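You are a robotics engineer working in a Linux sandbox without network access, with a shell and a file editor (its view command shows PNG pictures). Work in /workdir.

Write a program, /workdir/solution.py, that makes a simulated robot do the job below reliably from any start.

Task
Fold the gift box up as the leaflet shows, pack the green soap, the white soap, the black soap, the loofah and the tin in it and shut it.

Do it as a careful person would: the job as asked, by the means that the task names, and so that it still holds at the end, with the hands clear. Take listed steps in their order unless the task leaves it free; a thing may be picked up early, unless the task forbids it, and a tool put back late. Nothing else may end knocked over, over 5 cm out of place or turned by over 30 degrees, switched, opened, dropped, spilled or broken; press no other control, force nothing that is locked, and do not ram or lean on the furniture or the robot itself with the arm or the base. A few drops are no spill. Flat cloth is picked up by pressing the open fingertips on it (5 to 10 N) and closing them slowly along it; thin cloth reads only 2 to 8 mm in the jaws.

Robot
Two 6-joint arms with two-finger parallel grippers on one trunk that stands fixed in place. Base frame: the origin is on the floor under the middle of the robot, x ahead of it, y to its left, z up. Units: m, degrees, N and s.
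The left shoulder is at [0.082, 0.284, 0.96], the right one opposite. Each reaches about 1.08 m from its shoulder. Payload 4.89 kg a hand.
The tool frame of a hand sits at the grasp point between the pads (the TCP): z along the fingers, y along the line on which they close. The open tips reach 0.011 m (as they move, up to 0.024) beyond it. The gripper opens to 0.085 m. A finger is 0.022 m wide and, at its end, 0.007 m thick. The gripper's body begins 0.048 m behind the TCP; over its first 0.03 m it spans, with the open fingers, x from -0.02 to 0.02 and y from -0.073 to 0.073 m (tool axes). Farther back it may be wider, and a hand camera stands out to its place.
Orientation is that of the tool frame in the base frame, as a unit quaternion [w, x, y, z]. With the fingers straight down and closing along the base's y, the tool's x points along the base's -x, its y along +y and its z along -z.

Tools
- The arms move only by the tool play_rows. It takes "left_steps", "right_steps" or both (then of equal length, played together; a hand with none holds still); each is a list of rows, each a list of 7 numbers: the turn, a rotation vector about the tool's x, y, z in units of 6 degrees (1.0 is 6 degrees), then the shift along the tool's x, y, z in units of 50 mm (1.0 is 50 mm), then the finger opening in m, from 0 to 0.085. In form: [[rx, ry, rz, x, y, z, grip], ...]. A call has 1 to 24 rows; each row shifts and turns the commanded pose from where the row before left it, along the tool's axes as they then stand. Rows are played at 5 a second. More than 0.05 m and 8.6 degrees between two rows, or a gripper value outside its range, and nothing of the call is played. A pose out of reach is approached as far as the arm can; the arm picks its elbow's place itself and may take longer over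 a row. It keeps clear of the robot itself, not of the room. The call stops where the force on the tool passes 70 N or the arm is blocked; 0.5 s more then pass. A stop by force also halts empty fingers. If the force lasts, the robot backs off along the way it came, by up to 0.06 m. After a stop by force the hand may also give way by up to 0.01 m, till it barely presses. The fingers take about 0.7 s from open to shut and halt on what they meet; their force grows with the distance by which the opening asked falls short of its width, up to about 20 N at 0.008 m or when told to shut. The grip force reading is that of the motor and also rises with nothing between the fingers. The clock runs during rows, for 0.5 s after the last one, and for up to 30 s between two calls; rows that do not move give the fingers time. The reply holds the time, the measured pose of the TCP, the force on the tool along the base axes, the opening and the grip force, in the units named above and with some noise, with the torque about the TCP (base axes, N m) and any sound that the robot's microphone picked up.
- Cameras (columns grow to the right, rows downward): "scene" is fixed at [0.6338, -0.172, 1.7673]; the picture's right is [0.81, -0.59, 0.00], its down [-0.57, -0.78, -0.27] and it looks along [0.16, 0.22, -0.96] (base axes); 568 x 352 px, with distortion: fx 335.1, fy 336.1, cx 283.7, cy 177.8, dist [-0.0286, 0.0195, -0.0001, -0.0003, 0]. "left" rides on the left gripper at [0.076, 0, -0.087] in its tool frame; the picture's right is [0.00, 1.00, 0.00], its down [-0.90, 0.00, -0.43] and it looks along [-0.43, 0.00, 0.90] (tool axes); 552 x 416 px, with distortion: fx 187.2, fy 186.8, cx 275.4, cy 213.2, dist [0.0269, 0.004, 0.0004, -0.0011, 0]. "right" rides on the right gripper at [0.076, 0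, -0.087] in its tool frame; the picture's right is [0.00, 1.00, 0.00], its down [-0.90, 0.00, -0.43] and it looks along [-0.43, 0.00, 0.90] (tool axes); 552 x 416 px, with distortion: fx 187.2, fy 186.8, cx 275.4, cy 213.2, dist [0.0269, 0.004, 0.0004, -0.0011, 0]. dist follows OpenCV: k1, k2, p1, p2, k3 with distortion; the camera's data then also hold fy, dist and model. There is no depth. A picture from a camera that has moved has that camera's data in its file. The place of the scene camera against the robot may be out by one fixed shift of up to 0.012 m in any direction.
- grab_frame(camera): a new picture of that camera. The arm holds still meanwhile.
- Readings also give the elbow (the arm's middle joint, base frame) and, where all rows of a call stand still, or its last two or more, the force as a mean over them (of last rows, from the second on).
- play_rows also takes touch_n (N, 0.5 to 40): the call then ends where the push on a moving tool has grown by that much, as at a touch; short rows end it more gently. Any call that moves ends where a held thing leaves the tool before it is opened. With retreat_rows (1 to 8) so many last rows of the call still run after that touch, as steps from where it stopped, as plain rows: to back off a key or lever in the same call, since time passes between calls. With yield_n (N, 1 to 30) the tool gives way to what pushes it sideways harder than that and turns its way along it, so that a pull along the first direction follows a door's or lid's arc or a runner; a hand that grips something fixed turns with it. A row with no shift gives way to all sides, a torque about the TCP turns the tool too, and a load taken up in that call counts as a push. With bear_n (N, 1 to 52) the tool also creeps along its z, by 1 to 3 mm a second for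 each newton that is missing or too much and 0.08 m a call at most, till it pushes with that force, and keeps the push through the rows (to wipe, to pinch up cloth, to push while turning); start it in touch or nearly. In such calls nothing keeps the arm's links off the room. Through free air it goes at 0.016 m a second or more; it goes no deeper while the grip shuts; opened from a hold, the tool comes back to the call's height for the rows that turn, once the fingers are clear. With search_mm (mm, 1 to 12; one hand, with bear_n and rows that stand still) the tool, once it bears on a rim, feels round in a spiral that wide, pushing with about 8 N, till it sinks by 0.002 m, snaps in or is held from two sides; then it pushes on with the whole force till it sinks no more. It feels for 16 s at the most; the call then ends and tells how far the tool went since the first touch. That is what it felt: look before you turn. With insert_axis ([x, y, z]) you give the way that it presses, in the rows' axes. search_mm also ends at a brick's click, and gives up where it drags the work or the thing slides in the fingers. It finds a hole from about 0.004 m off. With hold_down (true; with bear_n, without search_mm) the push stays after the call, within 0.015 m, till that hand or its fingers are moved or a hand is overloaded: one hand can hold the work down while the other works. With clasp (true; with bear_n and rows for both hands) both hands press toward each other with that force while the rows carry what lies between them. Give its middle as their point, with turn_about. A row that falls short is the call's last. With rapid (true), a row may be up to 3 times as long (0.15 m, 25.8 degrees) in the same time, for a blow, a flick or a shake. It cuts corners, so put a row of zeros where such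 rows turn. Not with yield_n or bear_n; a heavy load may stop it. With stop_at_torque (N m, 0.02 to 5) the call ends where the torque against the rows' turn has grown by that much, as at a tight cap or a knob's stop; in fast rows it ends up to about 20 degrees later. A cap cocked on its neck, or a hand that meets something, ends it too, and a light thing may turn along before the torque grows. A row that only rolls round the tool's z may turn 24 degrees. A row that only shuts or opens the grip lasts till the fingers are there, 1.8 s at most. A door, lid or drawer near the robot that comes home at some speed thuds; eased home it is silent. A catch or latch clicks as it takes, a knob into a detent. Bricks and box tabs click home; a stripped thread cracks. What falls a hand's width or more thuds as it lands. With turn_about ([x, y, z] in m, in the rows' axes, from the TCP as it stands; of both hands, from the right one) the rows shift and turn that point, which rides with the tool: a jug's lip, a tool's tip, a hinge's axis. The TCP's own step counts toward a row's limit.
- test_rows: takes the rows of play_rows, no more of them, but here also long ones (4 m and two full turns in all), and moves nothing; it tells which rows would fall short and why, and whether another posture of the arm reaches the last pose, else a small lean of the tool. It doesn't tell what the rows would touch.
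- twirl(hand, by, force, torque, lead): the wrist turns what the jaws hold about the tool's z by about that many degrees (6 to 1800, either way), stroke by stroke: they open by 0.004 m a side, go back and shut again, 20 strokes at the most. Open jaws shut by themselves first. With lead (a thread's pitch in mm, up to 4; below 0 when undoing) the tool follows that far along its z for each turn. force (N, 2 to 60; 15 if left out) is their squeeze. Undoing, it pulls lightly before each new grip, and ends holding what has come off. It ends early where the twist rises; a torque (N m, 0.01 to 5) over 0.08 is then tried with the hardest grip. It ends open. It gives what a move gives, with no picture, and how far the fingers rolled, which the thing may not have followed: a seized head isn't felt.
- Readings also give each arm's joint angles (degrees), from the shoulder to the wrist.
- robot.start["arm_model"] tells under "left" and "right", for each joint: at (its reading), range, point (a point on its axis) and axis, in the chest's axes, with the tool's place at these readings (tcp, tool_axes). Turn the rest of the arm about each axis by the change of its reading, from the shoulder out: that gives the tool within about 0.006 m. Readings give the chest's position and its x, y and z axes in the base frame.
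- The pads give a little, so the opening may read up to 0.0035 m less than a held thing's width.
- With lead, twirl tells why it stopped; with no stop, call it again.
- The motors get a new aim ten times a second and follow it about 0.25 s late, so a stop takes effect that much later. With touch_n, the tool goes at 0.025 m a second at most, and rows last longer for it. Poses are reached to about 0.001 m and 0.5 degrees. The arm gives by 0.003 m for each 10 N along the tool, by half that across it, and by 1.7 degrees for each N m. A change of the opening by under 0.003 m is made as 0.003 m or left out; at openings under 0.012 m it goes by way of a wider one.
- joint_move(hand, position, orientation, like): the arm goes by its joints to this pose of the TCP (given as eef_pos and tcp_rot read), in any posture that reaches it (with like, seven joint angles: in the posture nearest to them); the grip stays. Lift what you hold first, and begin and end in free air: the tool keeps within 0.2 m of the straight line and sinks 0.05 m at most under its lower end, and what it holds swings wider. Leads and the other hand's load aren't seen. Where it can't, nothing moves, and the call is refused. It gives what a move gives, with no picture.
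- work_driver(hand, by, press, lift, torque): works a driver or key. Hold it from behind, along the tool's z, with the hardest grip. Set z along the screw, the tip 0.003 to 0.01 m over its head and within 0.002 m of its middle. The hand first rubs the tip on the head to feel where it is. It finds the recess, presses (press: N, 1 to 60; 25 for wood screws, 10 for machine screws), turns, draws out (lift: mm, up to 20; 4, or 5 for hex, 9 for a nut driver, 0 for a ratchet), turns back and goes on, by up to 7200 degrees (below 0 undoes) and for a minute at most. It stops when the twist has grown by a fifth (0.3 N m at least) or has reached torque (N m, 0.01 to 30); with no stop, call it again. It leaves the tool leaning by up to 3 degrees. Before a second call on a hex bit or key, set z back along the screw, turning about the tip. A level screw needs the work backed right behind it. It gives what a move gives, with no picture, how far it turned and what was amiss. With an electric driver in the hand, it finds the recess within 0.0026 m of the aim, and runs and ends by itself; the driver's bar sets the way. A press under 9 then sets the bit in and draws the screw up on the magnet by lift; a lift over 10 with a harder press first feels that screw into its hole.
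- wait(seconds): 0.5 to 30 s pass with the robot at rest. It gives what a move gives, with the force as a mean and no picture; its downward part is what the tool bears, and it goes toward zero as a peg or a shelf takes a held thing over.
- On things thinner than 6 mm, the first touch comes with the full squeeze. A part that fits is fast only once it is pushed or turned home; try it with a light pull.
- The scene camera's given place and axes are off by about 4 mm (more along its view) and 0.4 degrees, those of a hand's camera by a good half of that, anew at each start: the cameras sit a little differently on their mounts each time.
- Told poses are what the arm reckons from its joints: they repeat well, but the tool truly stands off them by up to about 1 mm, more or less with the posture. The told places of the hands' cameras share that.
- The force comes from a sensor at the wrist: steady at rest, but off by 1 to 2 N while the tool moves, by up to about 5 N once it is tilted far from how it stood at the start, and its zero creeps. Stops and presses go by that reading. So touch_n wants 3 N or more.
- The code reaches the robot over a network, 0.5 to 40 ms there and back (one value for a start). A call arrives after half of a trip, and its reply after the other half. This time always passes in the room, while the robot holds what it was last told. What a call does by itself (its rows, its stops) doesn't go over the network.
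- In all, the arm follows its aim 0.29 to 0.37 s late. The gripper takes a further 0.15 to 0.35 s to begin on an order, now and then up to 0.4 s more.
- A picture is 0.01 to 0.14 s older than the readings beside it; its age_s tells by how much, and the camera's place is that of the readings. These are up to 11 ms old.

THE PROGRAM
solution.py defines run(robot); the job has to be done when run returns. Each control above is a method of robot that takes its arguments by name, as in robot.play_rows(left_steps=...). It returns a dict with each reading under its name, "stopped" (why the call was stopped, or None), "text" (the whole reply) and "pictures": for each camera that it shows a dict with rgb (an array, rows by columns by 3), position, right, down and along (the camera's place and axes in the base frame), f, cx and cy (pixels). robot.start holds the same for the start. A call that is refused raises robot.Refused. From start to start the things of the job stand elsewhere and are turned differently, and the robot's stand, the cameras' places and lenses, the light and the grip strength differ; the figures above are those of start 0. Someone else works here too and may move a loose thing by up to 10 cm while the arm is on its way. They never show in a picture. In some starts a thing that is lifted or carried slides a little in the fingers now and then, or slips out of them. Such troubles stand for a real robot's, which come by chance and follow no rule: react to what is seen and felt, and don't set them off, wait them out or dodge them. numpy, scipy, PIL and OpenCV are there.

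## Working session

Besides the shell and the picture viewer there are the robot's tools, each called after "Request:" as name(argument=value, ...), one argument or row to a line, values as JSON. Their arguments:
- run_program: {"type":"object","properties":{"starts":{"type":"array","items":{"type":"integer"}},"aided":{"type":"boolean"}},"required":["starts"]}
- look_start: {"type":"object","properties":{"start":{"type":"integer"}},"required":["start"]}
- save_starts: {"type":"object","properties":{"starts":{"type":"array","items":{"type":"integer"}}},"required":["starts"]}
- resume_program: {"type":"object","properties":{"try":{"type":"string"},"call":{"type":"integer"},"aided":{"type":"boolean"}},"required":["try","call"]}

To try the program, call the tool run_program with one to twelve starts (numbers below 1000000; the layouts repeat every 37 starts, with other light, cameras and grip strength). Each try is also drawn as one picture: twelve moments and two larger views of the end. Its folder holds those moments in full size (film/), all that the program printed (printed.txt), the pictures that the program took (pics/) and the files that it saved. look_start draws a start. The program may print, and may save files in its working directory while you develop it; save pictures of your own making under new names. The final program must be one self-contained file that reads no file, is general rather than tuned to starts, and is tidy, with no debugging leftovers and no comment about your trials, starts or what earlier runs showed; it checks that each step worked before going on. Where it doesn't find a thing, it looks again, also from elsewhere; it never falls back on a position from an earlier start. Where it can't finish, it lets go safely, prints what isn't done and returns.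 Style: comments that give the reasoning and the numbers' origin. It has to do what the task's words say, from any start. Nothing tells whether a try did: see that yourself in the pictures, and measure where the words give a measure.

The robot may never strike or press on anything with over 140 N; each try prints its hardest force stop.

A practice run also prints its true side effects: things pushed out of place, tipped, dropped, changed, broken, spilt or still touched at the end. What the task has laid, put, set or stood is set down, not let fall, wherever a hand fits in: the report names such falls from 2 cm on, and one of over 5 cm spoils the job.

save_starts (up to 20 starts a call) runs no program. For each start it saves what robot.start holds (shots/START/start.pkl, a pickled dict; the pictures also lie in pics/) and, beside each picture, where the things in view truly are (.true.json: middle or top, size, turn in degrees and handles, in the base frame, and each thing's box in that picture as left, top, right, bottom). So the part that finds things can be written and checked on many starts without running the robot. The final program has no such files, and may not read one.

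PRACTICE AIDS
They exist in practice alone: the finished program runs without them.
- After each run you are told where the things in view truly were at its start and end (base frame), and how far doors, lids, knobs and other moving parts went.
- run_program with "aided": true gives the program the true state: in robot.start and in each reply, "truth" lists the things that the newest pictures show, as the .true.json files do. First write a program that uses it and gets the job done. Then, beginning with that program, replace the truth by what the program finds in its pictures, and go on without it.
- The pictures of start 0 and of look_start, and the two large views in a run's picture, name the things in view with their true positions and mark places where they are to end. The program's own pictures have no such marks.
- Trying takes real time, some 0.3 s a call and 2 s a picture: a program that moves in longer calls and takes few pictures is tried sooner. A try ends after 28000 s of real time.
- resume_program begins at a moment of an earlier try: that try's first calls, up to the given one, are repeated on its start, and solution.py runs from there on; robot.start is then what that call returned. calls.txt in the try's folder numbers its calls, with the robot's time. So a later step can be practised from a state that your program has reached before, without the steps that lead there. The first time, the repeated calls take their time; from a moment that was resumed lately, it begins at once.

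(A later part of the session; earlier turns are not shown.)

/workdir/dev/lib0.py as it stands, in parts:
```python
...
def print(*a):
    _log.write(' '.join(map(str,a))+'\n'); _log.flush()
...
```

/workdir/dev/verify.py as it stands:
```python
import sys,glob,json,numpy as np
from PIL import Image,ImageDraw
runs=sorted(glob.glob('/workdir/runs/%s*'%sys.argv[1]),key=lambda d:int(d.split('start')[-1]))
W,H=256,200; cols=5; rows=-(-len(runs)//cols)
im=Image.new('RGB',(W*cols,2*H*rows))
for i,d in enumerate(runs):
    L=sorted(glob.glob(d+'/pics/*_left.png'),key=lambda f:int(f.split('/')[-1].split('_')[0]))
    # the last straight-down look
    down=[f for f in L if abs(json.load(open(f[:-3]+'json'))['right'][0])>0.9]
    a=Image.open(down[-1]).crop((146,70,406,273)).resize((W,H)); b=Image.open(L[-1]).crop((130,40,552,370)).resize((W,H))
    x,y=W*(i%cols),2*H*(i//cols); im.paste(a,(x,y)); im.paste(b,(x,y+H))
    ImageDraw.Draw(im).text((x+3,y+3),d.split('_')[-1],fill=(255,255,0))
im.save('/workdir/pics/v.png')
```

Request:
run_program(
  starts=[455,493,531,569,607,645,683,721,764,808],
)

```text
start 455: the program ran to its end; ended at 713 s after 374 calls; force stops 0; side effects: none; picture: runs/081_start455/film.png
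truly, at the start (base frame, m): gift box middle [0.785, -0.012, 0.741], turned -159.0 degrees; green soap middle [0.768, 0.247, 0.758], turned -86.0 degrees; gift box inside top [0.786, -0.014, 0.743], turned -159.0 degrees; white soap middle [0.856, 0.247, 0.758], turned -97.0 degrees; black soap middle [0.944, 0.246, 0.758], turned -85.0 degrees; loofah middle [0.906, 0.33, 0.758], turned -90.0 degrees; tin middle [0.806, 0.33, 0.758], turned -90.0 degrees; gift box right front ear middle [0.64, 0.036, 0.741], turned to -0.0 degrees (shut 90.0, open 0.0); gift box right side middle [0.674, -0.054, 0.741], turned to 0.0 degrees (shut 90.0, open 0.0); gift box right back ear middle [0.707, -0.142, 0.741], turned to 0.0 degrees (shut 90.0, open 0.0); gift box front wall middle [0.752, 0.076, 0.741], turned to -0.0 degrees (shut 90.0, open 0.0); gift box wall top middle [0.743, 0.1, 0.741], turned to -0.0 degrees (shut 90.0, open 0.0); gift box inner wall middle [0.734, 0.124, 0.741], turned to 0.0 degrees (shut 90.0, open 0.0); gift box right lid wing middle [0.749, -0.225, 0.741], turned to 0.0 degrees (shut 90.0, open 0.0); gift box back wall middle [0.819, -0.1, 0.741], turned to -0.0 degrees (shut 90.0, open 0.0); gift box lid middle [0.85, -0.183, 0.741], turned to 0.0 degrees (shut 90.0, open 0.0)
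truly, at the end (base frame, m): gift box inside top [0.738, 0.01, 0.743], turned 179.0 degrees; gift box wall top middle [0.739, 0.08, 0.787], turned to 87.2 degrees (shut 90.0, open 0.0); gift box front wall middle [0.739, 0.084, 0.764], turned to 89.3 degrees (shut 90.0, open 0.0); gift box inner wall middle [0.739, 0.076, 0.765], turned to 91.9 degrees (shut 90.0, open 0.0); gift box lid flap middle [0.739, 0.073, 0.767], turned to 87.7 degrees (shut 90.0, open 0.0); gift box lid middle [0.738, 0.006, 0.786], turned to 92.1 degrees (shut 90.0, open 0.0); gift box left side middle [0.835, 0.011, 0.764], turned to 90.5 degrees (shut 90.0, open 0.0); goods board middle [0.856, 0.285, 0.744], turned -90.0 degrees; gift box right lid wing middle [0.646, 0.009, 0.769], turned to 87.5 degrees (shut 90.0, open 0.0); gift box right side middle [0.642, 0.013, 0.764], turned to 89.2 degrees (shut 90.0, open 0.0); gift box back wall middle [0.738, -0.06, 0.764], turned to 88.5 degrees (shut 90.0, open 0.0)
truly, parts that move: gift box right front ear turns from 90 (shut) to 0 (open) degrees: -0 at the start, -53.8 to 152.3 on the way, 89.6 at the end; gift box right side turns from 90 (shut) to 0 (open) degrees: 0 at the start, 0 to 153.1 on the way, 89.2 at the end; gift box right back ear turns from 90 (shut) to 0 (open) degrees: 0 at the start, -53.8 to 153.4 on the way, 89.4 at the end; gift box front wall turns from 90 (shut) to 0 (open) degrees: -0 at the start, -0 to 90.6 on the way, 89.3 at the end; gift box wall top turns from 90 (shut) to 0 (open) degrees: -0 at the start, -0.1 to 98.7 on the way, 87.2 at the end; gift box inner wall turns from 90 (shut) to 0 (open) degrees: 0 at the start, 0 to 108.8 on the way, 91.9 at the end; gift box right lid wing turns from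 90 (shut) to 0 (open) degrees: 0 at the start, 0 to 147.3 on the way, 87.5 at the end; gift box back wall turns from 90 (shut) to 0 (open) degrees: -0 at the start, -0 to 91.1 on the way, 88.5 at the end
The box is folded, packed and shut.

start 493: the program ran to its end; ended at 702 s after 367 calls; force stops 0; side effects: none; picture: runs/081_start493/film.png
truly, at the start (base frame, m): gift box middle [0.783, -0.028, 0.741], turned 171.0 degrees; green soap middle [0.723, 0.24, 0.758], turned -88.0 degrees; gift box inside top [0.783, -0.03, 0.743], turned 171.0 degrees; white soap middle [0.81, 0.237, 0.758], turned -99.0 degrees; black soap middle [0.898, 0.233, 0.758], turned -87.0 degrees; loofah middle [0.864, 0.318, 0.758], turned -92.0 degrees; tin middle [0.764, 0.322, 0.758], turned -92.0 degrees; gift box right lid wing middle [0.647, -0.195, 0.741], turned to 0.0 degrees (shut 90.0, open 0.0); gift box right back ear middle [0.651, -0.102, 0.741], turned to 0.0 degrees (shut 90.0, open 0.0); gift box right side middle [0.665, -0.01, 0.741], turned to 0.0 degrees (shut 90.0, open 0.0); goods board middle [0.812, 0.275, 0.744], turned -92.0 degrees; gift box lid middle [0.755, -0.209, 0.741], turned to 0.0 degrees (shut 90.0, open 0.0); gift box back wall middle [0.768, -0.121, 0.741], turned to -0.0 degrees (shut 90.0, open 0.0); gift box lid flap middle [0.742, -0.293, 0.741], turned to 0.0 degrees (shut 90.0, open 0.0); gift box right front ear middle [0.68, 0.086, 0.741], turned to -0.0 degrees (shut 90.0, open 0.0); gift box inner wall middle [0.805, 0.116, 0.741], turned to 0.0 degrees (shut 90.0, open 0.0)
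truly, at the end (base frame, m): gift box inside top [0.741, 0.011, 0.743], turned 180.0 degrees; gift box wall top middle [0.741, 0.081, 0.787], turned to 88.0 degrees (shut 90.0, open 0.0); gift box front wall middle [0.741, 0.084, 0.764], turned to 89.3 degrees (shut 90.0, open 0.0); gift box inner wall middle [0.741, 0.077, 0.765], turned to 91.1 degrees (shut 90.0, open 0.0); gift box lid flap middle [0.741, 0.073, 0.766], turned to 86.8 degrees (shut 90.0, open 0.0); gift box lid middle [0.741, 0.006, 0.786], turned to 92.9 degrees (shut 90.0, open 0.0); goods board middle [0.812, 0.275, 0.744], turned -92.0 degrees; gift box left side middle [0.838, 0.012, 0.764], turned to 89.2 degrees (shut 90.0, open 0.0); gift box right lid wing middle [0.648, 0.009, 0.769], turned to 87.5 degrees (shut 90.0, open 0.0); gift box right side middle [0.644, 0.013, 0.764], turned to 89.2 degrees (shut 90.0, open 0.0); gift box back wall middle [0.741, -0.06, 0.764], turned to 87.9 degrees (shut 90.0, open 0.0); gift box leaflet middle [1.16, -0.004, 0.873], turned -105.0 degrees
truly, parts that move: gift box right lid wing turns from 90 (shut) to 0 (open) degrees: 0 at the start, 0 to 148.6 on the way, 87.5 at the end; gift box right back ear turns from 90 (shut) to 0 (open) degrees: 0 at the start, -62.5 to 151.7 on the way, 89.4 at the end; gift box right side turns from 90 (shut) to 0 (open) degrees: 0 at the start, 0 to 155.7 on the way, 89.2 at the end; gift box lid turns from 90 (shut) to 0 (open) degrees: 0 at the start, -0.2 to 92.9 on the way, 92.9 at the end; gift box back wall turns from 90 (shut) to 0 (open) degrees: -0 at the start, -0 to 90.9 on the way, 87.9 at the end; gift box lid flap turns from 90 (shut) to 0 (open) degrees: 0 at the start, -22.9 to 114.4 on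 the way, 86.8 at the end; gift box right front ear turns from 90 (shut) to 0 (open) degrees: -0 at the start, -62.6 to 152.2 on the way, 89.6 at the end; gift box inner wall turns from 90 (shut) to 0 (open) degrees: 0 at the start, 0 to 109.4 on the way, 91.1 at the end
The box is folded, packed and shut.

start 531: the program ran to its end; ended at 696 s after 367 calls; force stops 0; side effects: none; picture: runs/081_start531/film.png
truly, at the start (base frame, m): gift box middle [0.814, -0.025, 0.741], turned -178.0 degrees; green soap middle [0.738, 0.286, 0.758], turned -99.0 degrees; gift box inside top [0.814, -0.027, 0.743], turned -178.0 degrees; white soap middle [0.824, 0.266, 0.758], turned -110.0 degrees; black soap middle [0.909, 0.246, 0.758], turned -98.0 degrees; loofah middle [0.891, 0.335, 0.758], turned -103.0 degrees; tin middle [0.794, 0.358, 0.758], turned -103.0 degrees; gift box right side middle [0.694, -0.029, 0.741], turned to 0.0 degrees (shut 90.0, open 0.0); gift box right back ear middle [0.698, -0.122, 0.741], turned to 0.0 degrees (shut 90.0, open 0.0); gift box right front ear middle [0.692, 0.068, 0.741], turned to -0.0 degrees (shut 90.0, open 0.0); gift box right lid wing middle [0.71, -0.214, 0.741], turned to 0.0 degrees (shut 90.0, open 0.0); gift box back wall middle [0.816, -0.119, 0.741], turned to -0.0 degrees (shut 90.0, open 0.0); gift box front wall middle [0.811, 0.069, 0.741], turned to -0.0 degrees (shut 90.0, open 0.0); gift box wall top middle [0.81, 0.095, 0.741], turned to -0.0 degrees (shut 90.0, open 0.0); gift box lid middle [0.819, -0.208, 0.741], turned to 0.0 degrees (shut 90.0, open 0.0); gift box inner wall middle [0.809, 0.121, 0.741], turned to 0.0 degrees (shut 90.0, open 0.0)
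truly, at the end (base frame, m): gift box inside top [0.742, 0.013, 0.743], turned -179.0 degrees; gift box wall top middle [0.741, 0.083, 0.786], turned to 91.7 degrees (shut 90.0, open 0.0); gift box front wall middle [0.741, 0.087, 0.764], turned to 89.3 degrees (shut 90.0, open 0.0); gift box inner wall middle [0.741, 0.08, 0.764], turned to 87.4 degrees (shut 90.0, open 0.0); gift box lid flap middle [0.741, 0.075, 0.765], turned to 86.6 degrees (shut 90.0, open 0.0); gift box lid middle [0.742, 0.009, 0.785], turned to 93.2 degrees (shut 90.0, open 0.0); gift box left side middle [0.839, 0.016, 0.764], turned to 89.4 degrees (shut 90.0, open 0.0); goods board middle [0.832, 0.303, 0.744], turned -103.0 degrees; gift box right lid wing middle [0.649, 0.01, 0.768], turned to 87.6 degrees (shut 90.0, open 0.0); gift box right side middle [0.645, 0.014, 0.764], turned to 89.4 degrees (shut 90.0, open 0.0); gift box back wall middle [0.743, -0.057, 0.764], turned to 88.1 degrees (shut 90.0, open 0.0); gift box leaflet middle [1.123, -0.044, 0.873], turned -82.0 degrees
truly, parts that move: gift box right side turns from 90 (shut) to 0 (open) degrees: 0 at the start, 0 to 154.3 on the way, 89.4 at the end; gift box right back ear turns from 90 (shut) to 0 (open) degrees: 0 at the start, -57.7 to 152.2 on the way, 89.4 at the end; gift box right front ear turns from 90 (shut) to 0 (open) degrees: -0 at the start, -57.8 to 152.6 on the way, 89.6 at the end; gift box right lid wing turns from 90 (shut) to 0 (open) degrees: 0 at the start, 0 to 147.7 on the way, 87.6 at the end; gift box back wall turns from 90 (shut) to 0 (open) degrees: -0 at the start, -0 to 91 on the way, 88.1 at the end; gift box front wall turns from 90 (shut) to 0 (open) degrees: -0 at the start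, -0 to 90.6 on the way, 89.3 at the end; gift box wall top turns from 90 (shut) to 0 (open) degrees: -0 at the start, -0.1 to 98.6 on the way, 91.7 at the end; gift box lid turns from 90 (shut) to 0 (open) degrees: 0 at the start, -0.5 to 93.2 on the way, 93.2 at the end
The box is folded, packed and shut.

start 569: the program ran to its end; ended at 793 s after 432 calls; force stops 0; side effects: none; picture: runs/081_start569/film.png
truly, at the start (base frame, m): gift box middle [0.835, -0.023, 0.741], turned 163.0 degrees; green soap middle [0.736, 0.225, 0.758], turned -76.0 degrees; gift box inside top [0.834, -0.024, 0.743], turned 163.0 degrees; white soap middle [0.823, 0.241, 0.758], turned -87.0 degrees; black soap middle [0.909, 0.257, 0.758], turned -75.0 degrees; loofah middle [0.857, 0.332, 0.758], turned -80.0 degrees; tin middle [0.759, 0.314, 0.758], turned -80.0 degrees; gift box right back ear middle [0.694, -0.078, 0.741], turned to 0.0 degrees (shut 90.0, open 0.0); gift box right lid wing middle [0.677, -0.17, 0.741], turned to 0.0 degrees (shut 90.0, open 0.0); gift box right side middle [0.721, 0.011, 0.741], turned to 0.0 degrees (shut 90.0, open 0.0); gift box back wall middle [0.808, -0.113, 0.741], turned to -0.0 degrees (shut 90.0, open 0.0); gift box lid middle [0.782, -0.198, 0.741], turned to 0.0 degrees (shut 90.0, open 0.0); gift box right front ear middle [0.749, 0.104, 0.741], turned to -0.0 degrees (shut 90.0, open 0.0); gift box lid flap middle [0.758, -0.279, 0.741], turned to 0.0 degrees (shut 90.0, open 0.0); gift box front wall middle [0.862, 0.068, 0.741], turned to -0.0 degrees (shut 90.0, open 0.0); gift box left lid wing middle [0.886, -0.232, 0.741], turned to 0.0 degrees (shut 90.0, open 0.0)
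truly, at the end (base frame, m): gift box inside top [0.741, 0.003, 0.743], turned 178.0 degrees; gift box wall top middle [0.743, 0.074, 0.787], turned to 86.6 degrees (shut 90.0, open 0.0); gift box front wall middle [0.743, 0.077, 0.764], turned to 89.3 degrees (shut 90.0, open 0.0); gift box inner wall middle [0.743, 0.07, 0.765], turned to 92.5 degrees (shut 90.0, open 0.0); gift box lid flap middle [0.743, 0.066, 0.767], turned to 88.1 degrees (shut 90.0, open 0.0); gift box lid middle [0.741, -0.001, 0.786], turned to 91.8 degrees (shut 90.0, open 0.0); goods board middle [0.816, 0.279, 0.744], turned -79.0 degrees; gift box left side middle [0.838, 0.002, 0.764], turned to 89.1 degrees (shut 90.0, open 0.0); gift box right lid wing middle [0.648, 0.005, 0.769], turned to 87.5 degrees (shut 90.0, open 0.0); gift box right side middle [0.644, 0.008, 0.764], turned to 89.1 degrees (shut 90.0, open 0.0); gift box back wall middle [0.738, -0.067, 0.764], turned to 88.8 degrees (shut 90.0, open 0.0)
truly, parts that move: gift box right back ear turns from 90 (shut) to 0 (open) degrees: 0 at the start, -55.2 to 152.4 on the way, 89.5 at the end; gift box right lid wing turns from 90 (shut) to 0 (open) degrees: 0 at the start, 0 to 148.1 on the way, 87.5 at the end; gift box right side turns from 90 (shut) to 0 (open) degrees: 0 at the start, 0 to 153.5 on the way, 89.1 at the end; gift box back wall turns from 90 (shut) to 0 (open) degrees: -0 at the start, -0 to 91 on the way, 88.8 at the end; gift box lid turns from 90 (shut) to 0 (open) degrees: 0 at the start, -0.8 to 91.8 on the way, 91.8 at the end; gift box right front ear turns from 90 (shut) to 0 (open) degrees: -0 at the start, -55.3 to 153.5 on the way, 89.6 at the end; gift box lid flap turns from 90 (shut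) to 0 (open) degrees: 0 at the start, -22 to 114 on the way, 88.1 at the end; gift box front wall turns from 90 (shut) to 0 (open) degrees: -0 at the start, -0 to 90.6 on the way, 89.3 at the end
The green soap is not in its place yet, so it is looked for again.
A good has slipped out of the fingers.
The white soap is not in its place yet, so it is looked for again.
The white soap is not in its place yet, so it is looked for again.
The white soap is not in its place yet, so it is looked for again.
The box is folded, packed and shut.

start 607: the program ran to its end; ended at 859 s after 478 calls; force stops 0; side effects: none; picture: runs/081_start607/film.png
truly, at the start (base frame, m): gift box middle [0.837, -0.023, 0.741], turned 179.0 degrees; green soap middle [0.745, 0.27, 0.758], turned -96.0 degrees; gift box inside top [0.837, -0.025, 0.743], turned 179.0 degrees; white soap middle [0.832, 0.254, 0.758], turned -107.0 degrees; black soap middle [0.919, 0.239, 0.758], turned -95.0 degrees; loofah middle [0.896, 0.327, 0.758], turned -100.0 degrees; tin middle [0.797, 0.345, 0.758], turned -100.0 degrees; gift box right back ear middle [0.717, -0.115, 0.741], turned to 0.0 degrees (shut 90.0, open 0.0); gift box right side middle [0.718, -0.022, 0.741], turned to 0.0 degrees (shut 90.0, open 0.0); gift box right lid wing middle [0.726, -0.208, 0.741], turned to 0.0 degrees (shut 90.0, open 0.0); gift box right front ear middle [0.719, 0.075, 0.741], turned to -0.0 degrees (shut 90.0, open 0.0); gift box back wall middle [0.836, -0.117, 0.741], turned to -0.0 degrees (shut 90.0, open 0.0)
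truly, at the end (base frame, m): gift box inside top [0.739, 0.025, 0.743], turned 180.0 degrees; gift box wall top middle [0.739, 0.095, 0.787], turned to 86.0 degrees (shut 90.0, open 0.0); gift box front wall middle [0.739, 0.099, 0.764], turned to 89.3 degrees (shut 90.0, open 0.0); gift box inner wall middle [0.739, 0.092, 0.765], turned to 93.1 degrees (shut 90.0, open 0.0); gift box lid flap middle [0.739, 0.088, 0.767], turned to 88.8 degrees (shut 90.0, open 0.0); gift box lid middle [0.739, 0.021, 0.786], turned to 91.2 degrees (shut 90.0, open 0.0); goods board middle [0.835, 0.283, 0.744], turned -102.0 degrees; gift box left side middle [0.836, 0.027, 0.764], turned to 89.1 degrees (shut 90.0, open 0.0); gift box right lid wing middle [0.647, 0.024, 0.769], turned to 87.5 degrees (shut 90.0, open 0.0); gift box right side middle [0.642, 0.027, 0.764], turned to 89.1 degrees (shut 90.0, open 0.0); gift box back wall middle [0.739, -0.045, 0.764], turned to 89.4 degrees (shut 90.0, open 0.0); gift box leaflet middle [1.126, -0.068, 0.873], turned -91.0 degrees
truly, parts that move: gift box right back ear turns from 90 (shut) to 0 (open) degrees: 0 at the start, -60.4 to 152.5 on the way, 89.5 at the end; gift box right side turns from 90 (shut) to 0 (open) degrees: 0 at the start, 0 to 155 on the way, 89.1 at the end; gift box right lid wing turns from 90 (shut) to 0 (open) degrees: 0 at the start, 0 to 148.1 on the way, 87.5 at the end; gift box right front ear turns from 90 (shut) to 0 (open) degrees: -0 at the start, -60.4 to 153.3 on the way, 89.6 at the end; gift box back wall turns from 90 (shut) to 0 (open) degrees: -0 at the start, -0 to 91 on the way, 89.4 at the end; gift box wall top turns from 90 (shut) to 0 (open) degrees: -0 at the start, -0.1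 to 99 on the way, 86 at the end; gift box inner wall turns from 90 (shut) to 0 (open) degrees: 0 at the start, 0 to 108.5 on the way, 93.1 at the end; gift box front wall turns from 90 (shut) to 0 (open) degrees: -0 at the start, -0 to 90.6 on the way, 89.3 at the end
A good has slipped out of the fingers.
The black soap is not in its place yet, so it is looked for again.
A good has slipped out of the fingers.
The loofah is not in its place yet, so it is looked for again.
A good has slipped out of the fingers.
The loofah is not in its place yet, so it is looked for again.
The loofah is not in its place yet, so it is looked for again.
A good has slipped out of the fingers.
The loofah is not in its place yet, so it is looked for again.
Trying to shut the lid: a wing caught on its side.
The box is folded, packed and shut.

start 645: the program ran to its end; ended at 685 s after 364 calls; force stops 0; side effects: none; picture: runs/081_start645/film.png
truly, at the start (base frame, m): gift box middle [0.805, 0.001, 0.741], turned -176.0 degrees; green soap middle [0.731, 0.274, 0.758], turned -85.0 degrees; gift box inside top [0.806, -0.001, 0.743], turned -176.0 degrees; white soap middle [0.819, 0.276, 0.758], turned -96.0 degrees; black soap middle [0.907, 0.277, 0.758], turned -84.0 degrees; loofah middle [0.867, 0.36, 0.758], turned -89.0 degrees; tin middle [0.767, 0.357, 0.758], turned -89.0 degrees; gift box right back ear middle [0.693, -0.1, 0.741], turned to 0.0 degrees (shut 90.0, open 0.0); gift box right side middle [0.686, -0.007, 0.741], turned to 0.0 degrees (shut 90.0, open 0.0); gift box right lid wing middle [0.709, -0.192, 0.741], turned to 0.0 degrees (shut 90.0, open 0.0); gift box right front ear middle [0.68, 0.09, 0.741], turned to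 -0.0 degrees (shut 90.0, open 0.0); gift box back wall middle [0.812, -0.093, 0.741], turned to -0.0 degrees (shut 90.0, open 0.0); goods board middle [0.818, 0.314, 0.744], turned -89.0 degrees; gift box lid middle [0.818, -0.182, 0.741], turned to 0.0 degrees (shut 90.0, open 0.0); gift box front wall middle [0.799, 0.095, 0.741], turned to -0.0 degrees (shut 90.0, open 0.0); gift box wall top middle [0.797, 0.121, 0.741], turned to -0.0 degrees (shut 90.0, open 0.0)
truly, at the end (base frame, m): gift box inside top [0.742, 0.009, 0.743], turned -179.0 degrees; gift box wall top middle [0.741, 0.079, 0.787], turned to 87.5 degrees (shut 90.0, open 0.0); gift box front wall middle [0.741, 0.083, 0.764], turned to 89.3 degrees (shut 90.0, open 0.0); gift box inner wall middle [0.741, 0.075, 0.765], turned to 91.6 degrees (shut 90.0, open 0.0); gift box lid flap middle [0.741, 0.071, 0.767], turned to 86.2 degrees (shut 90.0, open 0.0); gift box lid middle [0.742, 0.004, 0.786], turned to 93.4 degrees (shut 90.0, open 0.0); gift box left side middle [0.839, 0.012, 0.764], turned to 89.3 degrees (shut 90.0, open 0.0); gift box right lid wing middle [0.649, 0.006, 0.769], turned to 87.5 degrees (shut 90.0, open 0.0); goods board middle [0.818, 0.314, 0.744], turned -89.0 degrees; gift box right side middle [0.645, 0.01, 0.764], turned to 89.3 degrees (shut 90.0, open 0.0); gift box back wall middle [0.742, -0.062, 0.764], turned to 87.4 degrees (shut 90.0, open 0.0)
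truly, parts that move: gift box right back ear turns from 90 (shut) to 0 (open) degrees: 0 at the start, -51.4 to 153.4 on the way, 89.6 at the end; gift box right side turns from 90 (shut) to 0 (open) degrees: 0 at the start, 0 to 152.4 on the way, 89.3 at the end; gift box right lid wing turns from 90 (shut) to 0 (open) degrees: 0 at the start, 0 to 148.8 on the way, 87.5 at the end; gift box right front ear turns from 90 (shut) to 0 (open) degrees: -0 at the start, -51.4 to 152.3 on the way, 89.6 at the end; gift box back wall turns from 90 (shut) to 0 (open) degrees: -0 at the start, -0 to 90.7 on the way, 87.4 at the end; gift box lid turns from 90 (shut) to 0 (open) degrees: 0 at the start, -0.2 to 93.4 on the way, 93.4 at the end; gift box front wall turns from 90 (shut) to 0 (open) degrees: -0 at the start, -0 to 90.6 on the way, 89.3 at the end; gift box wall top turns from 90 (shut) to 0 (open) degrees: -0 at the start, -0.1 to 98.8 on the way, 87.5 at the end
The box is folded, packed and shut.

start 683: the program ran to its end; ended at 720 s after 383 calls; force stops 0; side effects: none; picture: runs/081_start683/film.png
truly, at the start (base frame, m): gift box middle [0.798, -0.043, 0.741], turned 157.0 degrees; green soap middle [0.734, 0.285, 0.758], turned -92.0 degrees; gift box inside top [0.797, -0.045, 0.743], turned 157.0 degrees; white soap middle [0.822, 0.276, 0.758], turned -103.0 degrees; black soap middle [0.909, 0.267, 0.758], turned -91.0 degrees; loofah middle [0.88, 0.353, 0.758], turned -96.0 degrees; tin middle [0.78, 0.364, 0.758], turned -96.0 degrees; gift box right lid wing middle [0.626, -0.173, 0.741], turned to 0.0 degrees (shut 90.0, open 0.0); gift box right back ear middle [0.652, -0.084, 0.741], turned to 0.0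 degrees (shut 90.0, open 0.0); gift box right side middle [0.688, 0.002, 0.741], turned to 0.0 degrees (shut 90.0, open 0.0); gift box lid middle [0.727, -0.213, 0.741], turned to 0.0 degrees (shut 90.0, open 0.0); gift box back wall middle [0.761, -0.13, 0.741], turned to -0.0 degrees (shut 90.0, open 0.0); gift box lid flap middle [0.695, -0.291, 0.741], turned to 0.0 degrees (shut 90.0, open 0.0); gift box right front ear middle [0.725, 0.092, 0.741], turned to -0.0 degrees (shut 90.0, open 0.0); gift box left lid wing middle [0.827, -0.257, 0.741], turned to 0.0 degrees (shut 90.0, open 0.0); gift box front wall middle [0.834, 0.044, 0.741], turned to -0.0 degrees (shut 90.0, open 0.0)
truly, at the end (base frame, m): gift box inside top [0.74, 0.011, 0.743], turned -180.0 degrees; gift box wall top middle [0.74, 0.081, 0.787], turned to 89.5 degrees (shut 90.0, open 0.0); gift box front wall middle [0.74, 0.085, 0.764], turned to 89.3 degrees (shut 90.0, open 0.0); gift box inner wall middle [0.74, 0.078, 0.764], turned to 89.6 degrees (shut 90.0, open 0.0); gift box lid flap middle [0.74, 0.073, 0.766], turned to 86.0 degrees (shut 90.0, open 0.0); gift box lid middle [0.74, 0.006, 0.786], turned to 93.6 degrees (shut 90.0, open 0.0); gift box left side middle [0.837, 0.013, 0.764], turned to 89.3 degrees (shut 90.0, open 0.0); gift box right lid wing middle [0.647, 0.008, 0.769], turned to 87.5 degrees (shut 90.0, open 0.0); gift box right side middle [0.643, 0.013, 0.764], turned to 89.3 degrees (shut 90.0, open 0.0); goods board middle [0.825, 0.314, 0.744], turned -96.0 degrees; gift box back wall middle [0.74, -0.06, 0.764], turned to 87.2 degrees (shut 90.0, open 0.0)
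truly, parts that move: gift box right lid wing turns from 90 (shut) to 0 (open) degrees: 0 at the start, 0 to 148.6 on the way, 87.5 at the end; gift box right back ear turns from 90 (shut) to 0 (open) degrees: 0 at the start, -56.8 to 151.5 on the way, 89.3 at the end; gift box right side turns from 90 (shut) to 0 (open) degrees: 0 at the start, 0 to 154 on the way, 89.3 at the end; gift box lid turns from 90 (shut) to 0 (open) degrees: 0 at the start, -0.4 to 93.6 on the way, 93.6 at the end; gift box back wall turns from 90 (shut) to 0 (open) degrees: -0 at the start, -0 to 90.7 on the way, 87.2 at the end; gift box lid flap turns from 90 (shut) to 0 (open) degrees: 0 at the start, -23.7 to 114 on the way, 86 at the end; gift box right front ear turns from 90 (shut) to 0 (open) degrees: -0 at the start, -56.8 to 151.4 on the way, 89.6 at the end; gift box left lid wing turns from 90 (shut) to 0 (open) degrees: 0 at the start, 0 to 148.9 on the way, 87.5 at the end
The green soap is not in its place yet, so it is looked for again.
The box is folded, packed and shut.

start 721: the program ran to its end; ended at 724 s after 380 calls; force stops 0; side effects: none; picture: runs/081_start721/film.png
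truly, at the start (base frame, m): gift box middle [0.844, -0.014, 0.741], turned 178.0 degrees; green soap middle [0.769, 0.252, 0.758], turned -90.0 degrees; gift box inside top [0.844, -0.016, 0.743], turned 178.0 degrees; white soap middle [0.857, 0.245, 0.758], turned -101.0 degrees; black soap middle [0.944, 0.238, 0.758], turned -89.0 degrees; loofah middle [0.913, 0.324, 0.758], turned -94.0 degrees; tin middle [0.813, 0.332, 0.758], turned -94.0 degrees; gift box right back ear middle [0.721, -0.103, 0.741], turned to 0.0 degrees (shut 90.0, open 0.0); gift box right lid wing middle [0.727, -0.196, 0.741], turned to 0.0 degrees (shut 90.0, open 0.0); gift box right side middle [0.725, -0.009, 0.741], turned to 0.0 degrees (shut 90.0, open 0.0); goods board middle [0.859, 0.283, 0.744], turned -94.0 degrees; gift box lid middle [0.836, -0.197, 0.741], turned to 0.0 degrees (shut 90.0, open 0.0); gift box back wall middle [0.84, -0.108, 0.741], turned to -0.0 degrees (shut 90.0, open 0.0); gift box lid flap middle [0.833, -0.282, 0.741], turned to 0.0 degrees (shut 90.0, open 0.0); gift box right front ear middle [0.729, 0.087, 0.741], turned to -0.0 degrees (shut 90.0, open 0.0); gift box inner wall middle [0.849, 0.131, 0.741], turned to 0.0 degrees (shut 90.0, open 0.0)
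truly, at the end (base frame, m): gift box inside top [0.741, 0.011, 0.743], turned -180.0 degrees; gift box wall top middle [0.741, 0.081, 0.787], turned to 86.3 degrees (shut 90.0, open 0.0); gift box front wall middle [0.741, 0.084, 0.764], turned to 89.3 degrees (shut 90.0, open 0.0); gift box inner wall middle [0.741, 0.077, 0.765], turned to 92.8 degrees (shut 90.0, open 0.0); gift box lid flap middle [0.741, 0.073, 0.767], turned to 87.1 degrees (shut 90.0, open 0.0); gift box lid middle [0.741, 0.006, 0.786], turned to 92.7 degrees (shut 90.0, open 0.0); gift box left side middle [0.838, 0.013, 0.764], turned to 89.2 degrees (shut 90.0, open 0.0); goods board middle [0.859, 0.283, 0.744], turned -94.0 degrees; gift box right lid wing middle [0.649, 0.008, 0.769], turned to 87.5 degrees (shut 90.0, open 0.0); gift box right side middle [0.644, 0.012, 0.764], turned to 89.2 degrees (shut 90.0, open 0.0); gift box back wall middle [0.742, -0.06, 0.764], turned to 88.0 degrees (shut 90.0, open 0.0)
truly, parts that move: gift box right back ear turns from 90 (shut) to 0 (open) degrees: 0 at the start, -60.3 to 151.6 on the way, 89.4 at the end; gift box right lid wing turns from 90 (shut) to 0 (open) degrees: 0 at the start, 0 to 148.2 on the way, 87.5 at the end; gift box right side turns from 90 (shut) to 0 (open) degrees: 0 at the start, 0 to 155 on the way, 89.2 at the end; gift box lid turns from 90 (shut) to 0 (open) degrees: 0 at the start, -0.5 to 92.7 on the way, 92.7 at the end; gift box back wall turns from 90 (shut) to 0 (open) degrees: -0 at the start, -0 to 91 on the way, 88 at the end; gift box lid flap turns from 90 (shut) to 0 (open) degrees: 0 at the start, -22.6 to 114.2 on the way, 87.1 at the end; gift box right front ear turns from 90 (shut) to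 0 (open) degrees: -0 at the start, -60.3 to 152.9 on the way, 89.6 at the end; gift box inner wall turns from 90 (shut) to 0 (open) degrees: 0 at the start, 0 to 109.4 on the way, 92.8 at the end
The white soap is not in its place yet, so it is looked for again.
The box is folded, packed and shut.

start 764: the program ran to its end; ended at 740 s after 388 calls; force stops 0; side effects: none; picture: runs/081_start764/film.png
truly, at the start (base frame, m): gift box middle [0.819, -0.054, 0.741], turned 149.0 degrees; green soap middle [0.723, 0.275, 0.758], turned -87.0 degrees; gift box inside top [0.818, -0.055, 0.743], turned 149.0 degrees; white soap middle [0.811, 0.274, 0.758], turned -98.0 degrees; black soap middle [0.899, 0.273, 0.758], turned -86.0 degrees; loofah middle [0.862, 0.357, 0.758], turned -91.0 degrees; tin middle [0.762, 0.358, 0.758], turned -91.0 degrees; gift box right back ear middle [0.669, -0.073, 0.741], turned to 0.0 degrees (shut 90.0, open 0.0); gift box right lid wing middle [0.63, -0.158, 0.741], turned to 0.0 degrees (shut 90.0, open 0.0); gift box right side middle [0.717, 0.007, 0.741], turned to 0.0 degrees (shut 90.0, open 0.0); gift box lid middle [0.725, -0.211, 0.741], turned to 0.0 degrees (shut 90.0, open 0.0); gift box back wall middle [0.771, -0.135, 0.741], turned to -0.0 degrees (shut 90.0, open 0.0); gift box lid flap middle [0.682, -0.284, 0.741], turned to 0.0 degrees (shut 90.0, open 0.0); gift box right front ear middle [0.766, 0.09, 0.741], turned to -0.0 degrees (shut 90.0, open 0.0); gift box left lid wing middle [0.817, -0.269, 0.741], turned to 0.0 degrees (shut 90.0, open 0.0); gift box front wall middle [0.867, 0.027, 0.741], turned to -0.0 degrees (shut 90.0, open 0.0)
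truly, at the end (base frame, m): gift box inside top [0.741, 0.011, 0.743], turned 180.0 degrees; gift box wall top middle [0.741, 0.081, 0.787], turned to 87.3 degrees (shut 90.0, open 0.0); gift box front wall middle [0.741, 0.084, 0.764], turned to 89.3 degrees (shut 90.0, open 0.0); gift box inner wall middle [0.741, 0.077, 0.765], turned to 91.8 degrees (shut 90.0, open 0.0); gift box lid flap middle [0.741, 0.073, 0.766], turned to 88.2 degrees (shut 90.0, open 0.0); gift box lid middle [0.741, 0.007, 0.785], turned to 91.8 degrees (shut 90.0, open 0.0); gift box left side middle [0.837, 0.012, 0.764], turned to 90.4 degrees (shut 90.0, open 0.0); gift box right lid wing middle [0.648, 0.01, 0.768], turned to 87.5 degrees (shut 90.0, open 0.0); goods board middle [0.811, 0.312, 0.744], turned -91.0 degrees; gift box right side middle [0.644, 0.013, 0.764], turned to 89.2 degrees (shut 90.0, open 0.0); gift box back wall middle [0.74, -0.059, 0.764], turned to 89.1 degrees (shut 90.0, open 0.0)
truly, parts that move: gift box right back ear turns from 90 (shut) to 0 (open) degrees: 0 at the start, -56.3 to 153.8 on the way, 89.5 at the end; gift box right lid wing turns from 90 (shut) to 0 (open) degrees: 0 at the start, 0 to 147.1 on the way, 87.5 at the end; gift box right side turns from 90 (shut) to 0 (open) degrees: 0 at the start, 0 to 153.8 on the way, 89.2 at the end; gift box lid turns from 90 (shut) to 0 (open) degrees: 0 at the start, -2.3 to 91.8 on the way, 91.8 at the end; gift box back wall turns from 90 (shut) to 0 (open) degrees: -0 at the start, -0 to 91.2 on the way, 89.1 at the end; gift box lid flap turns from 90 (shut) to 0 (open) degrees: 0 at the start, -22.1 to 113.9 on the way, 88.2 at the end; gift box right front ear turns from 90 (shut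) to 0 (open) degrees: -0 at the start, -56.3 to 153.3 on the way, 89.6 at the end; gift box left lid wing turns from 90 (shut) to 0 (open) degrees: 0 at the start, 0 to 147.4 on the way, 87.7 at the end
The tin is not in its place yet, so it is looked for again.
The box is folded, packed and shut.

start 808: the program ran to its end; ended at 728 s after 373 calls; force stops 0; side effects: none; picture: runs/081_start808/film.png
truly, at the start (base frame, m): gift box middle [0.815, -0.054, 0.741], turned 148.0 degrees; green soap middle [0.745, 0.289, 0.758], turned -101.0 degrees; gift box inside top [0.814, -0.056, 0.743], turned 148.0 degrees; white soap middle [0.83, 0.267, 0.758], turned -112.0 degrees; black soap middle [0.915, 0.245, 0.758], turned -100.0 degrees; loofah middle [0.899, 0.335, 0.758], turned -105.0 degrees; tin middle [0.803, 0.36, 0.758], turned -105.0 degrees; gift box right lid wing middle [0.624, -0.154, 0.741], turned to 0.0 degrees (shut 90.0, open 0.0); gift box right back ear middle [0.664, -0.071, 0.741], turned to 0.0 degrees (shut 90.0, open 0.0); gift box lid middle [0.718, -0.21, 0.741], turned to 0.0 degrees (shut 90.0, open 0.0); gift box lid flap middle [0.673, -0.281, 0.741], turned to 0.0 degrees (shut 90.0, open 0.0); gift box right side middle [0.714, 0.009, 0.741], turned to 0.0 degrees (shut 90.0, open 0.0); gift box back wall middle [0.765, -0.134, 0.741], turned to -0.0 degrees (shut 90.0, open 0.0); gift box left lid wing middle [0.808, -0.27, 0.741], turned to 0.0 degrees (shut 90.0, open 0.0); gift box right front ear middle [0.766, 0.091, 0.741], turned to -0.0 degrees (shut 90.0, open 0.0); gift box left back ear middle [0.866, -0.197, 0.741], turned to 0.0 degrees (shut 90.0, open 0.0)
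truly, at the end (base frame, m): gift box inside top [0.74, 0.011, 0.743], turned 180.0 degrees; gift box wall top middle [0.741, 0.082, 0.787], turned to 86.6 degrees (shut 90.0, open 0.0); gift box front wall middle [0.741, 0.085, 0.764], turned to 89.4 degrees (shut 90.0, open 0.0); gift box inner wall middle [0.741, 0.078, 0.765], turned to 92.5 degrees (shut 90.0, open 0.0); gift box lid flap middle [0.741, 0.074, 0.767], turned to 88.2 degrees (shut 90.0, open 0.0); gift box lid middle [0.74, 0.007, 0.786], turned to 91.7 degrees (shut 90.0, open 0.0); gift box left side middle [0.837, 0.013, 0.764], turned to 90.5 degrees (shut 90.0, open 0.0); gift box right lid wing middle [0.648, 0.01, 0.769], turned to 87.5 degrees (shut 90.0, open 0.0); gift box right side middle [0.644, 0.013, 0.764], turned to 89.2 degrees (shut 90.0, open 0.0); goods board middle [0.84, 0.304, 0.744], turned -105.0 degrees; gift box back wall middle [0.74, -0.059, 0.764], turned to 89.0 degrees (shut 90.0, open 0.0)
truly, parts that move: gift box right lid wing turns from 90 (shut) to 0 (open) degrees: 0 at the start, 0 to 148.9 on the way, 87.5 at the end; gift box right back ear turns from 90 (shut) to 0 (open) degrees: 0 at the start, -54.9 to 154.4 on the way, 89.5 at the end; gift box lid turns from 90 (shut) to 0 (open) degrees: 0 at the start, -0.4 to 91.7 on the way, 91.7 at the end; gift box lid flap turns from 90 (shut) to 0 (open) degrees: 0 at the start, -23.2 to 114.2 on the way, 88.2 at the end; gift box right side turns from 90 (shut) to 0 (open) degrees: 0 at the start, 0 to 153.4 on the way, 89.2 at the end; gift box back wall turns from 90 (shut) to 0 (open) degrees: -0 at the start, -0 to 91.2 on the way, 89 at the end; gift box left lid wing turns from 90 (shut) to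 0 (open) degrees: 0 at the start, 0 to 148.6 on the way, 87.8 at the end; gift box right front ear turns from 90 (shut) to 0 (open) degrees: -0 at the start, -55 to 153.3 on the way, 89.6 at the end
The box is folded, packed and shut.
```

```bash
cd /workdir && python3 dev/verify.py 081
```

```text
(no output)
```

View /workdir/pics/v.png

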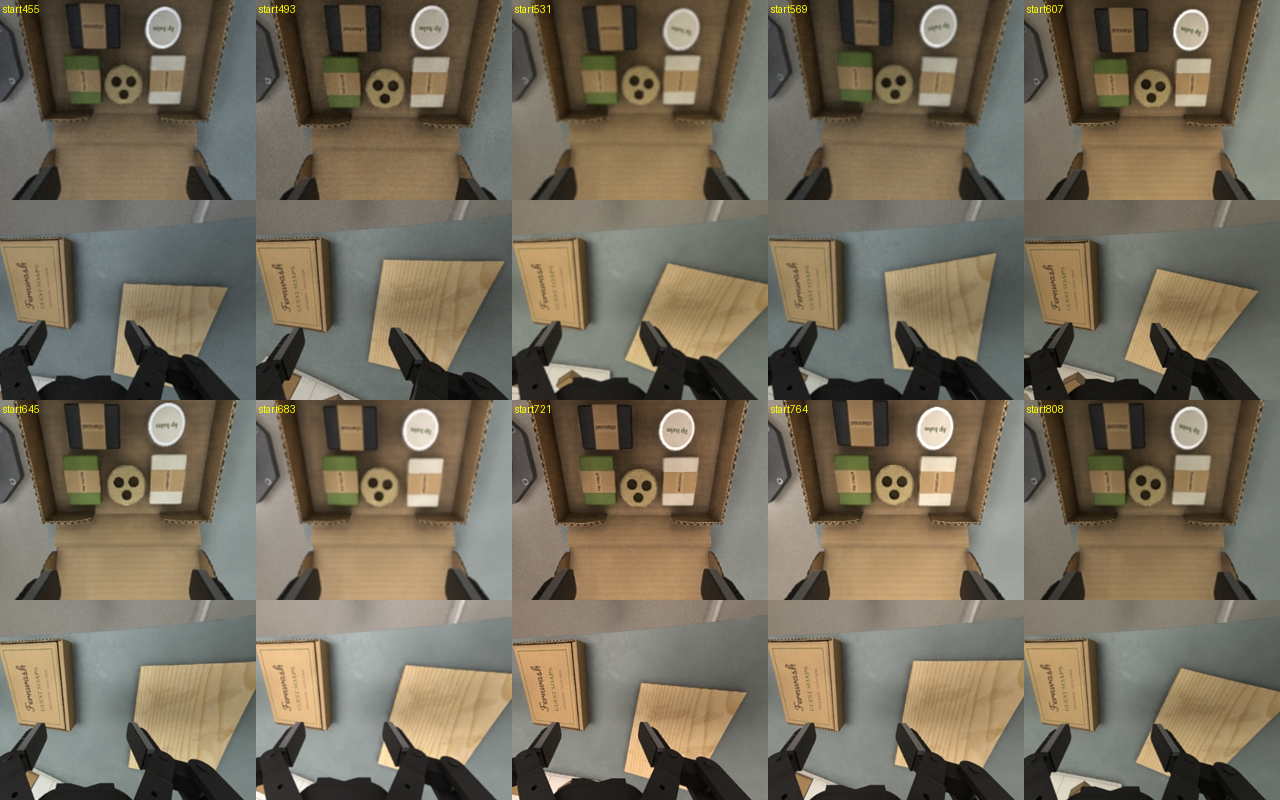

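```bash
cd /workdir && python3 - <<'E'
import glob,json
from PIL import Image,ImageDraw
W,H=200,150
runs=[569,683,721,764]
im=Image.new('RGB',(W*6,H*len(runs)))
calls=lambda s:[l.split() for l in open('runs/081_start%d/calls.txt'%s)]
for r,s in enumerate(runs):
    F=sorted(glob.glob('runs/081_start%d/pics/*_*.png'%s),key=lambda f:int(f.split('/')[-1].split('_')[0]))[3:]
    C=calls(s); G=[i for i,c in enumerate(C) if c[-1]=='grab_frame']
    assert len(G)==len(F),(len(G),len(F))
    first=next(i for i,c in enumerate(C) if c[-1]=='test_rows')
    # a close view followed at once by a survey (one move between) is a pick that was given up
    k=[k for k in range(len(G)-2) if G[k]>first and G[k+1]-G[k]==2 and G[k+2]-G[k+1]==1 and F[k].endswith('left.png')][0]
    print(s,[f.split('/')[-1] for f in F[k-2:k+5]])
    for i,f in enumerate([F[k-2],F[k-1],F[k],F[k+1],F[k+3],F[k+4]]):
        im.paste(Image.open(f).crop((76,20,476,320)).resize((W,H)),(W*i,H*r)); ImageDraw.Draw(im).text((W*i+2,H*r+2),'%d %s'%(s,f.split('/')[-1][:3]),fill=(255,255,0))
im.save('pics/v.png')
E
```

```text
569 ['243_left.png', '245_left.png', '248_left.png', '250_left.png', '251_right.png', '256_left.png', '259_left.png']
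683 ['248_left.png', '250_left.png', '253_left.png', '255_left.png', '256_right.png', '261_left.png', '264_left.png']
721 ['270_left.png', '272_left.png', '275_left.png', '277_left.png', '278_right.png', '282_left.png', '286_left.png']
764 ['357_left.png', '359_left.png', '362_left.png', '364_left.png', '365_right.png', '369_left.png', '373_left.png']
```

View /workdir/pics/v.png

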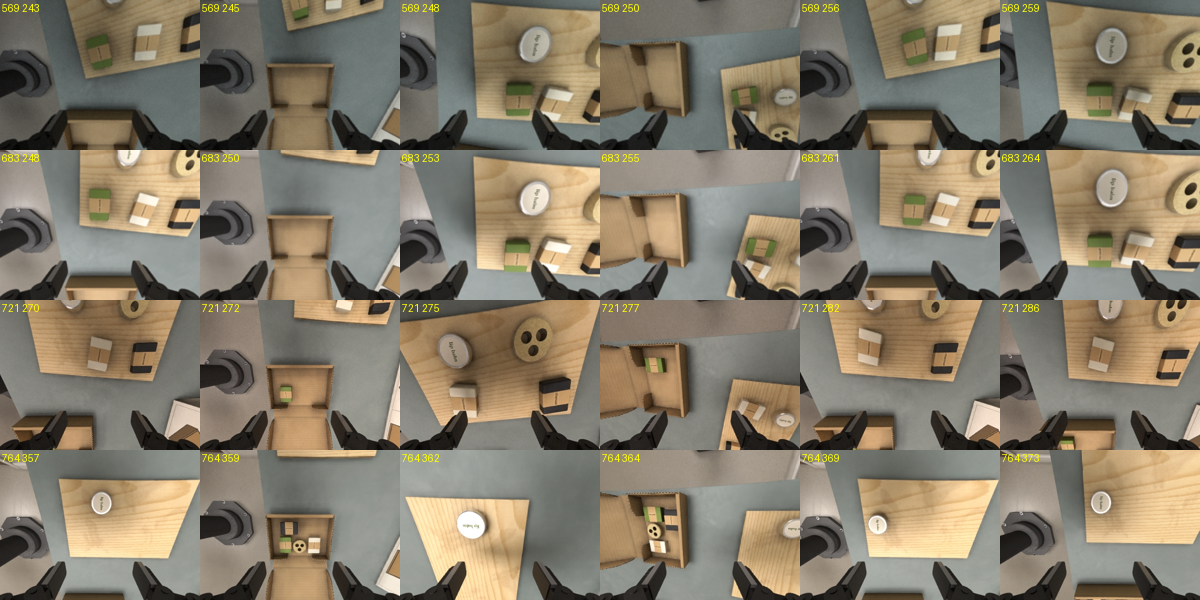

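```bash
cd /workdir && cmp solution.py dev/final_v2.py && python3 -c "print([s%37 for s in (1111,1154,1203,1242,1281,1320,1360,1402,1441,1479)])"
```

```text
[1, 7, 19, 21, 23, 25, 28, 33, 35, 36]
```

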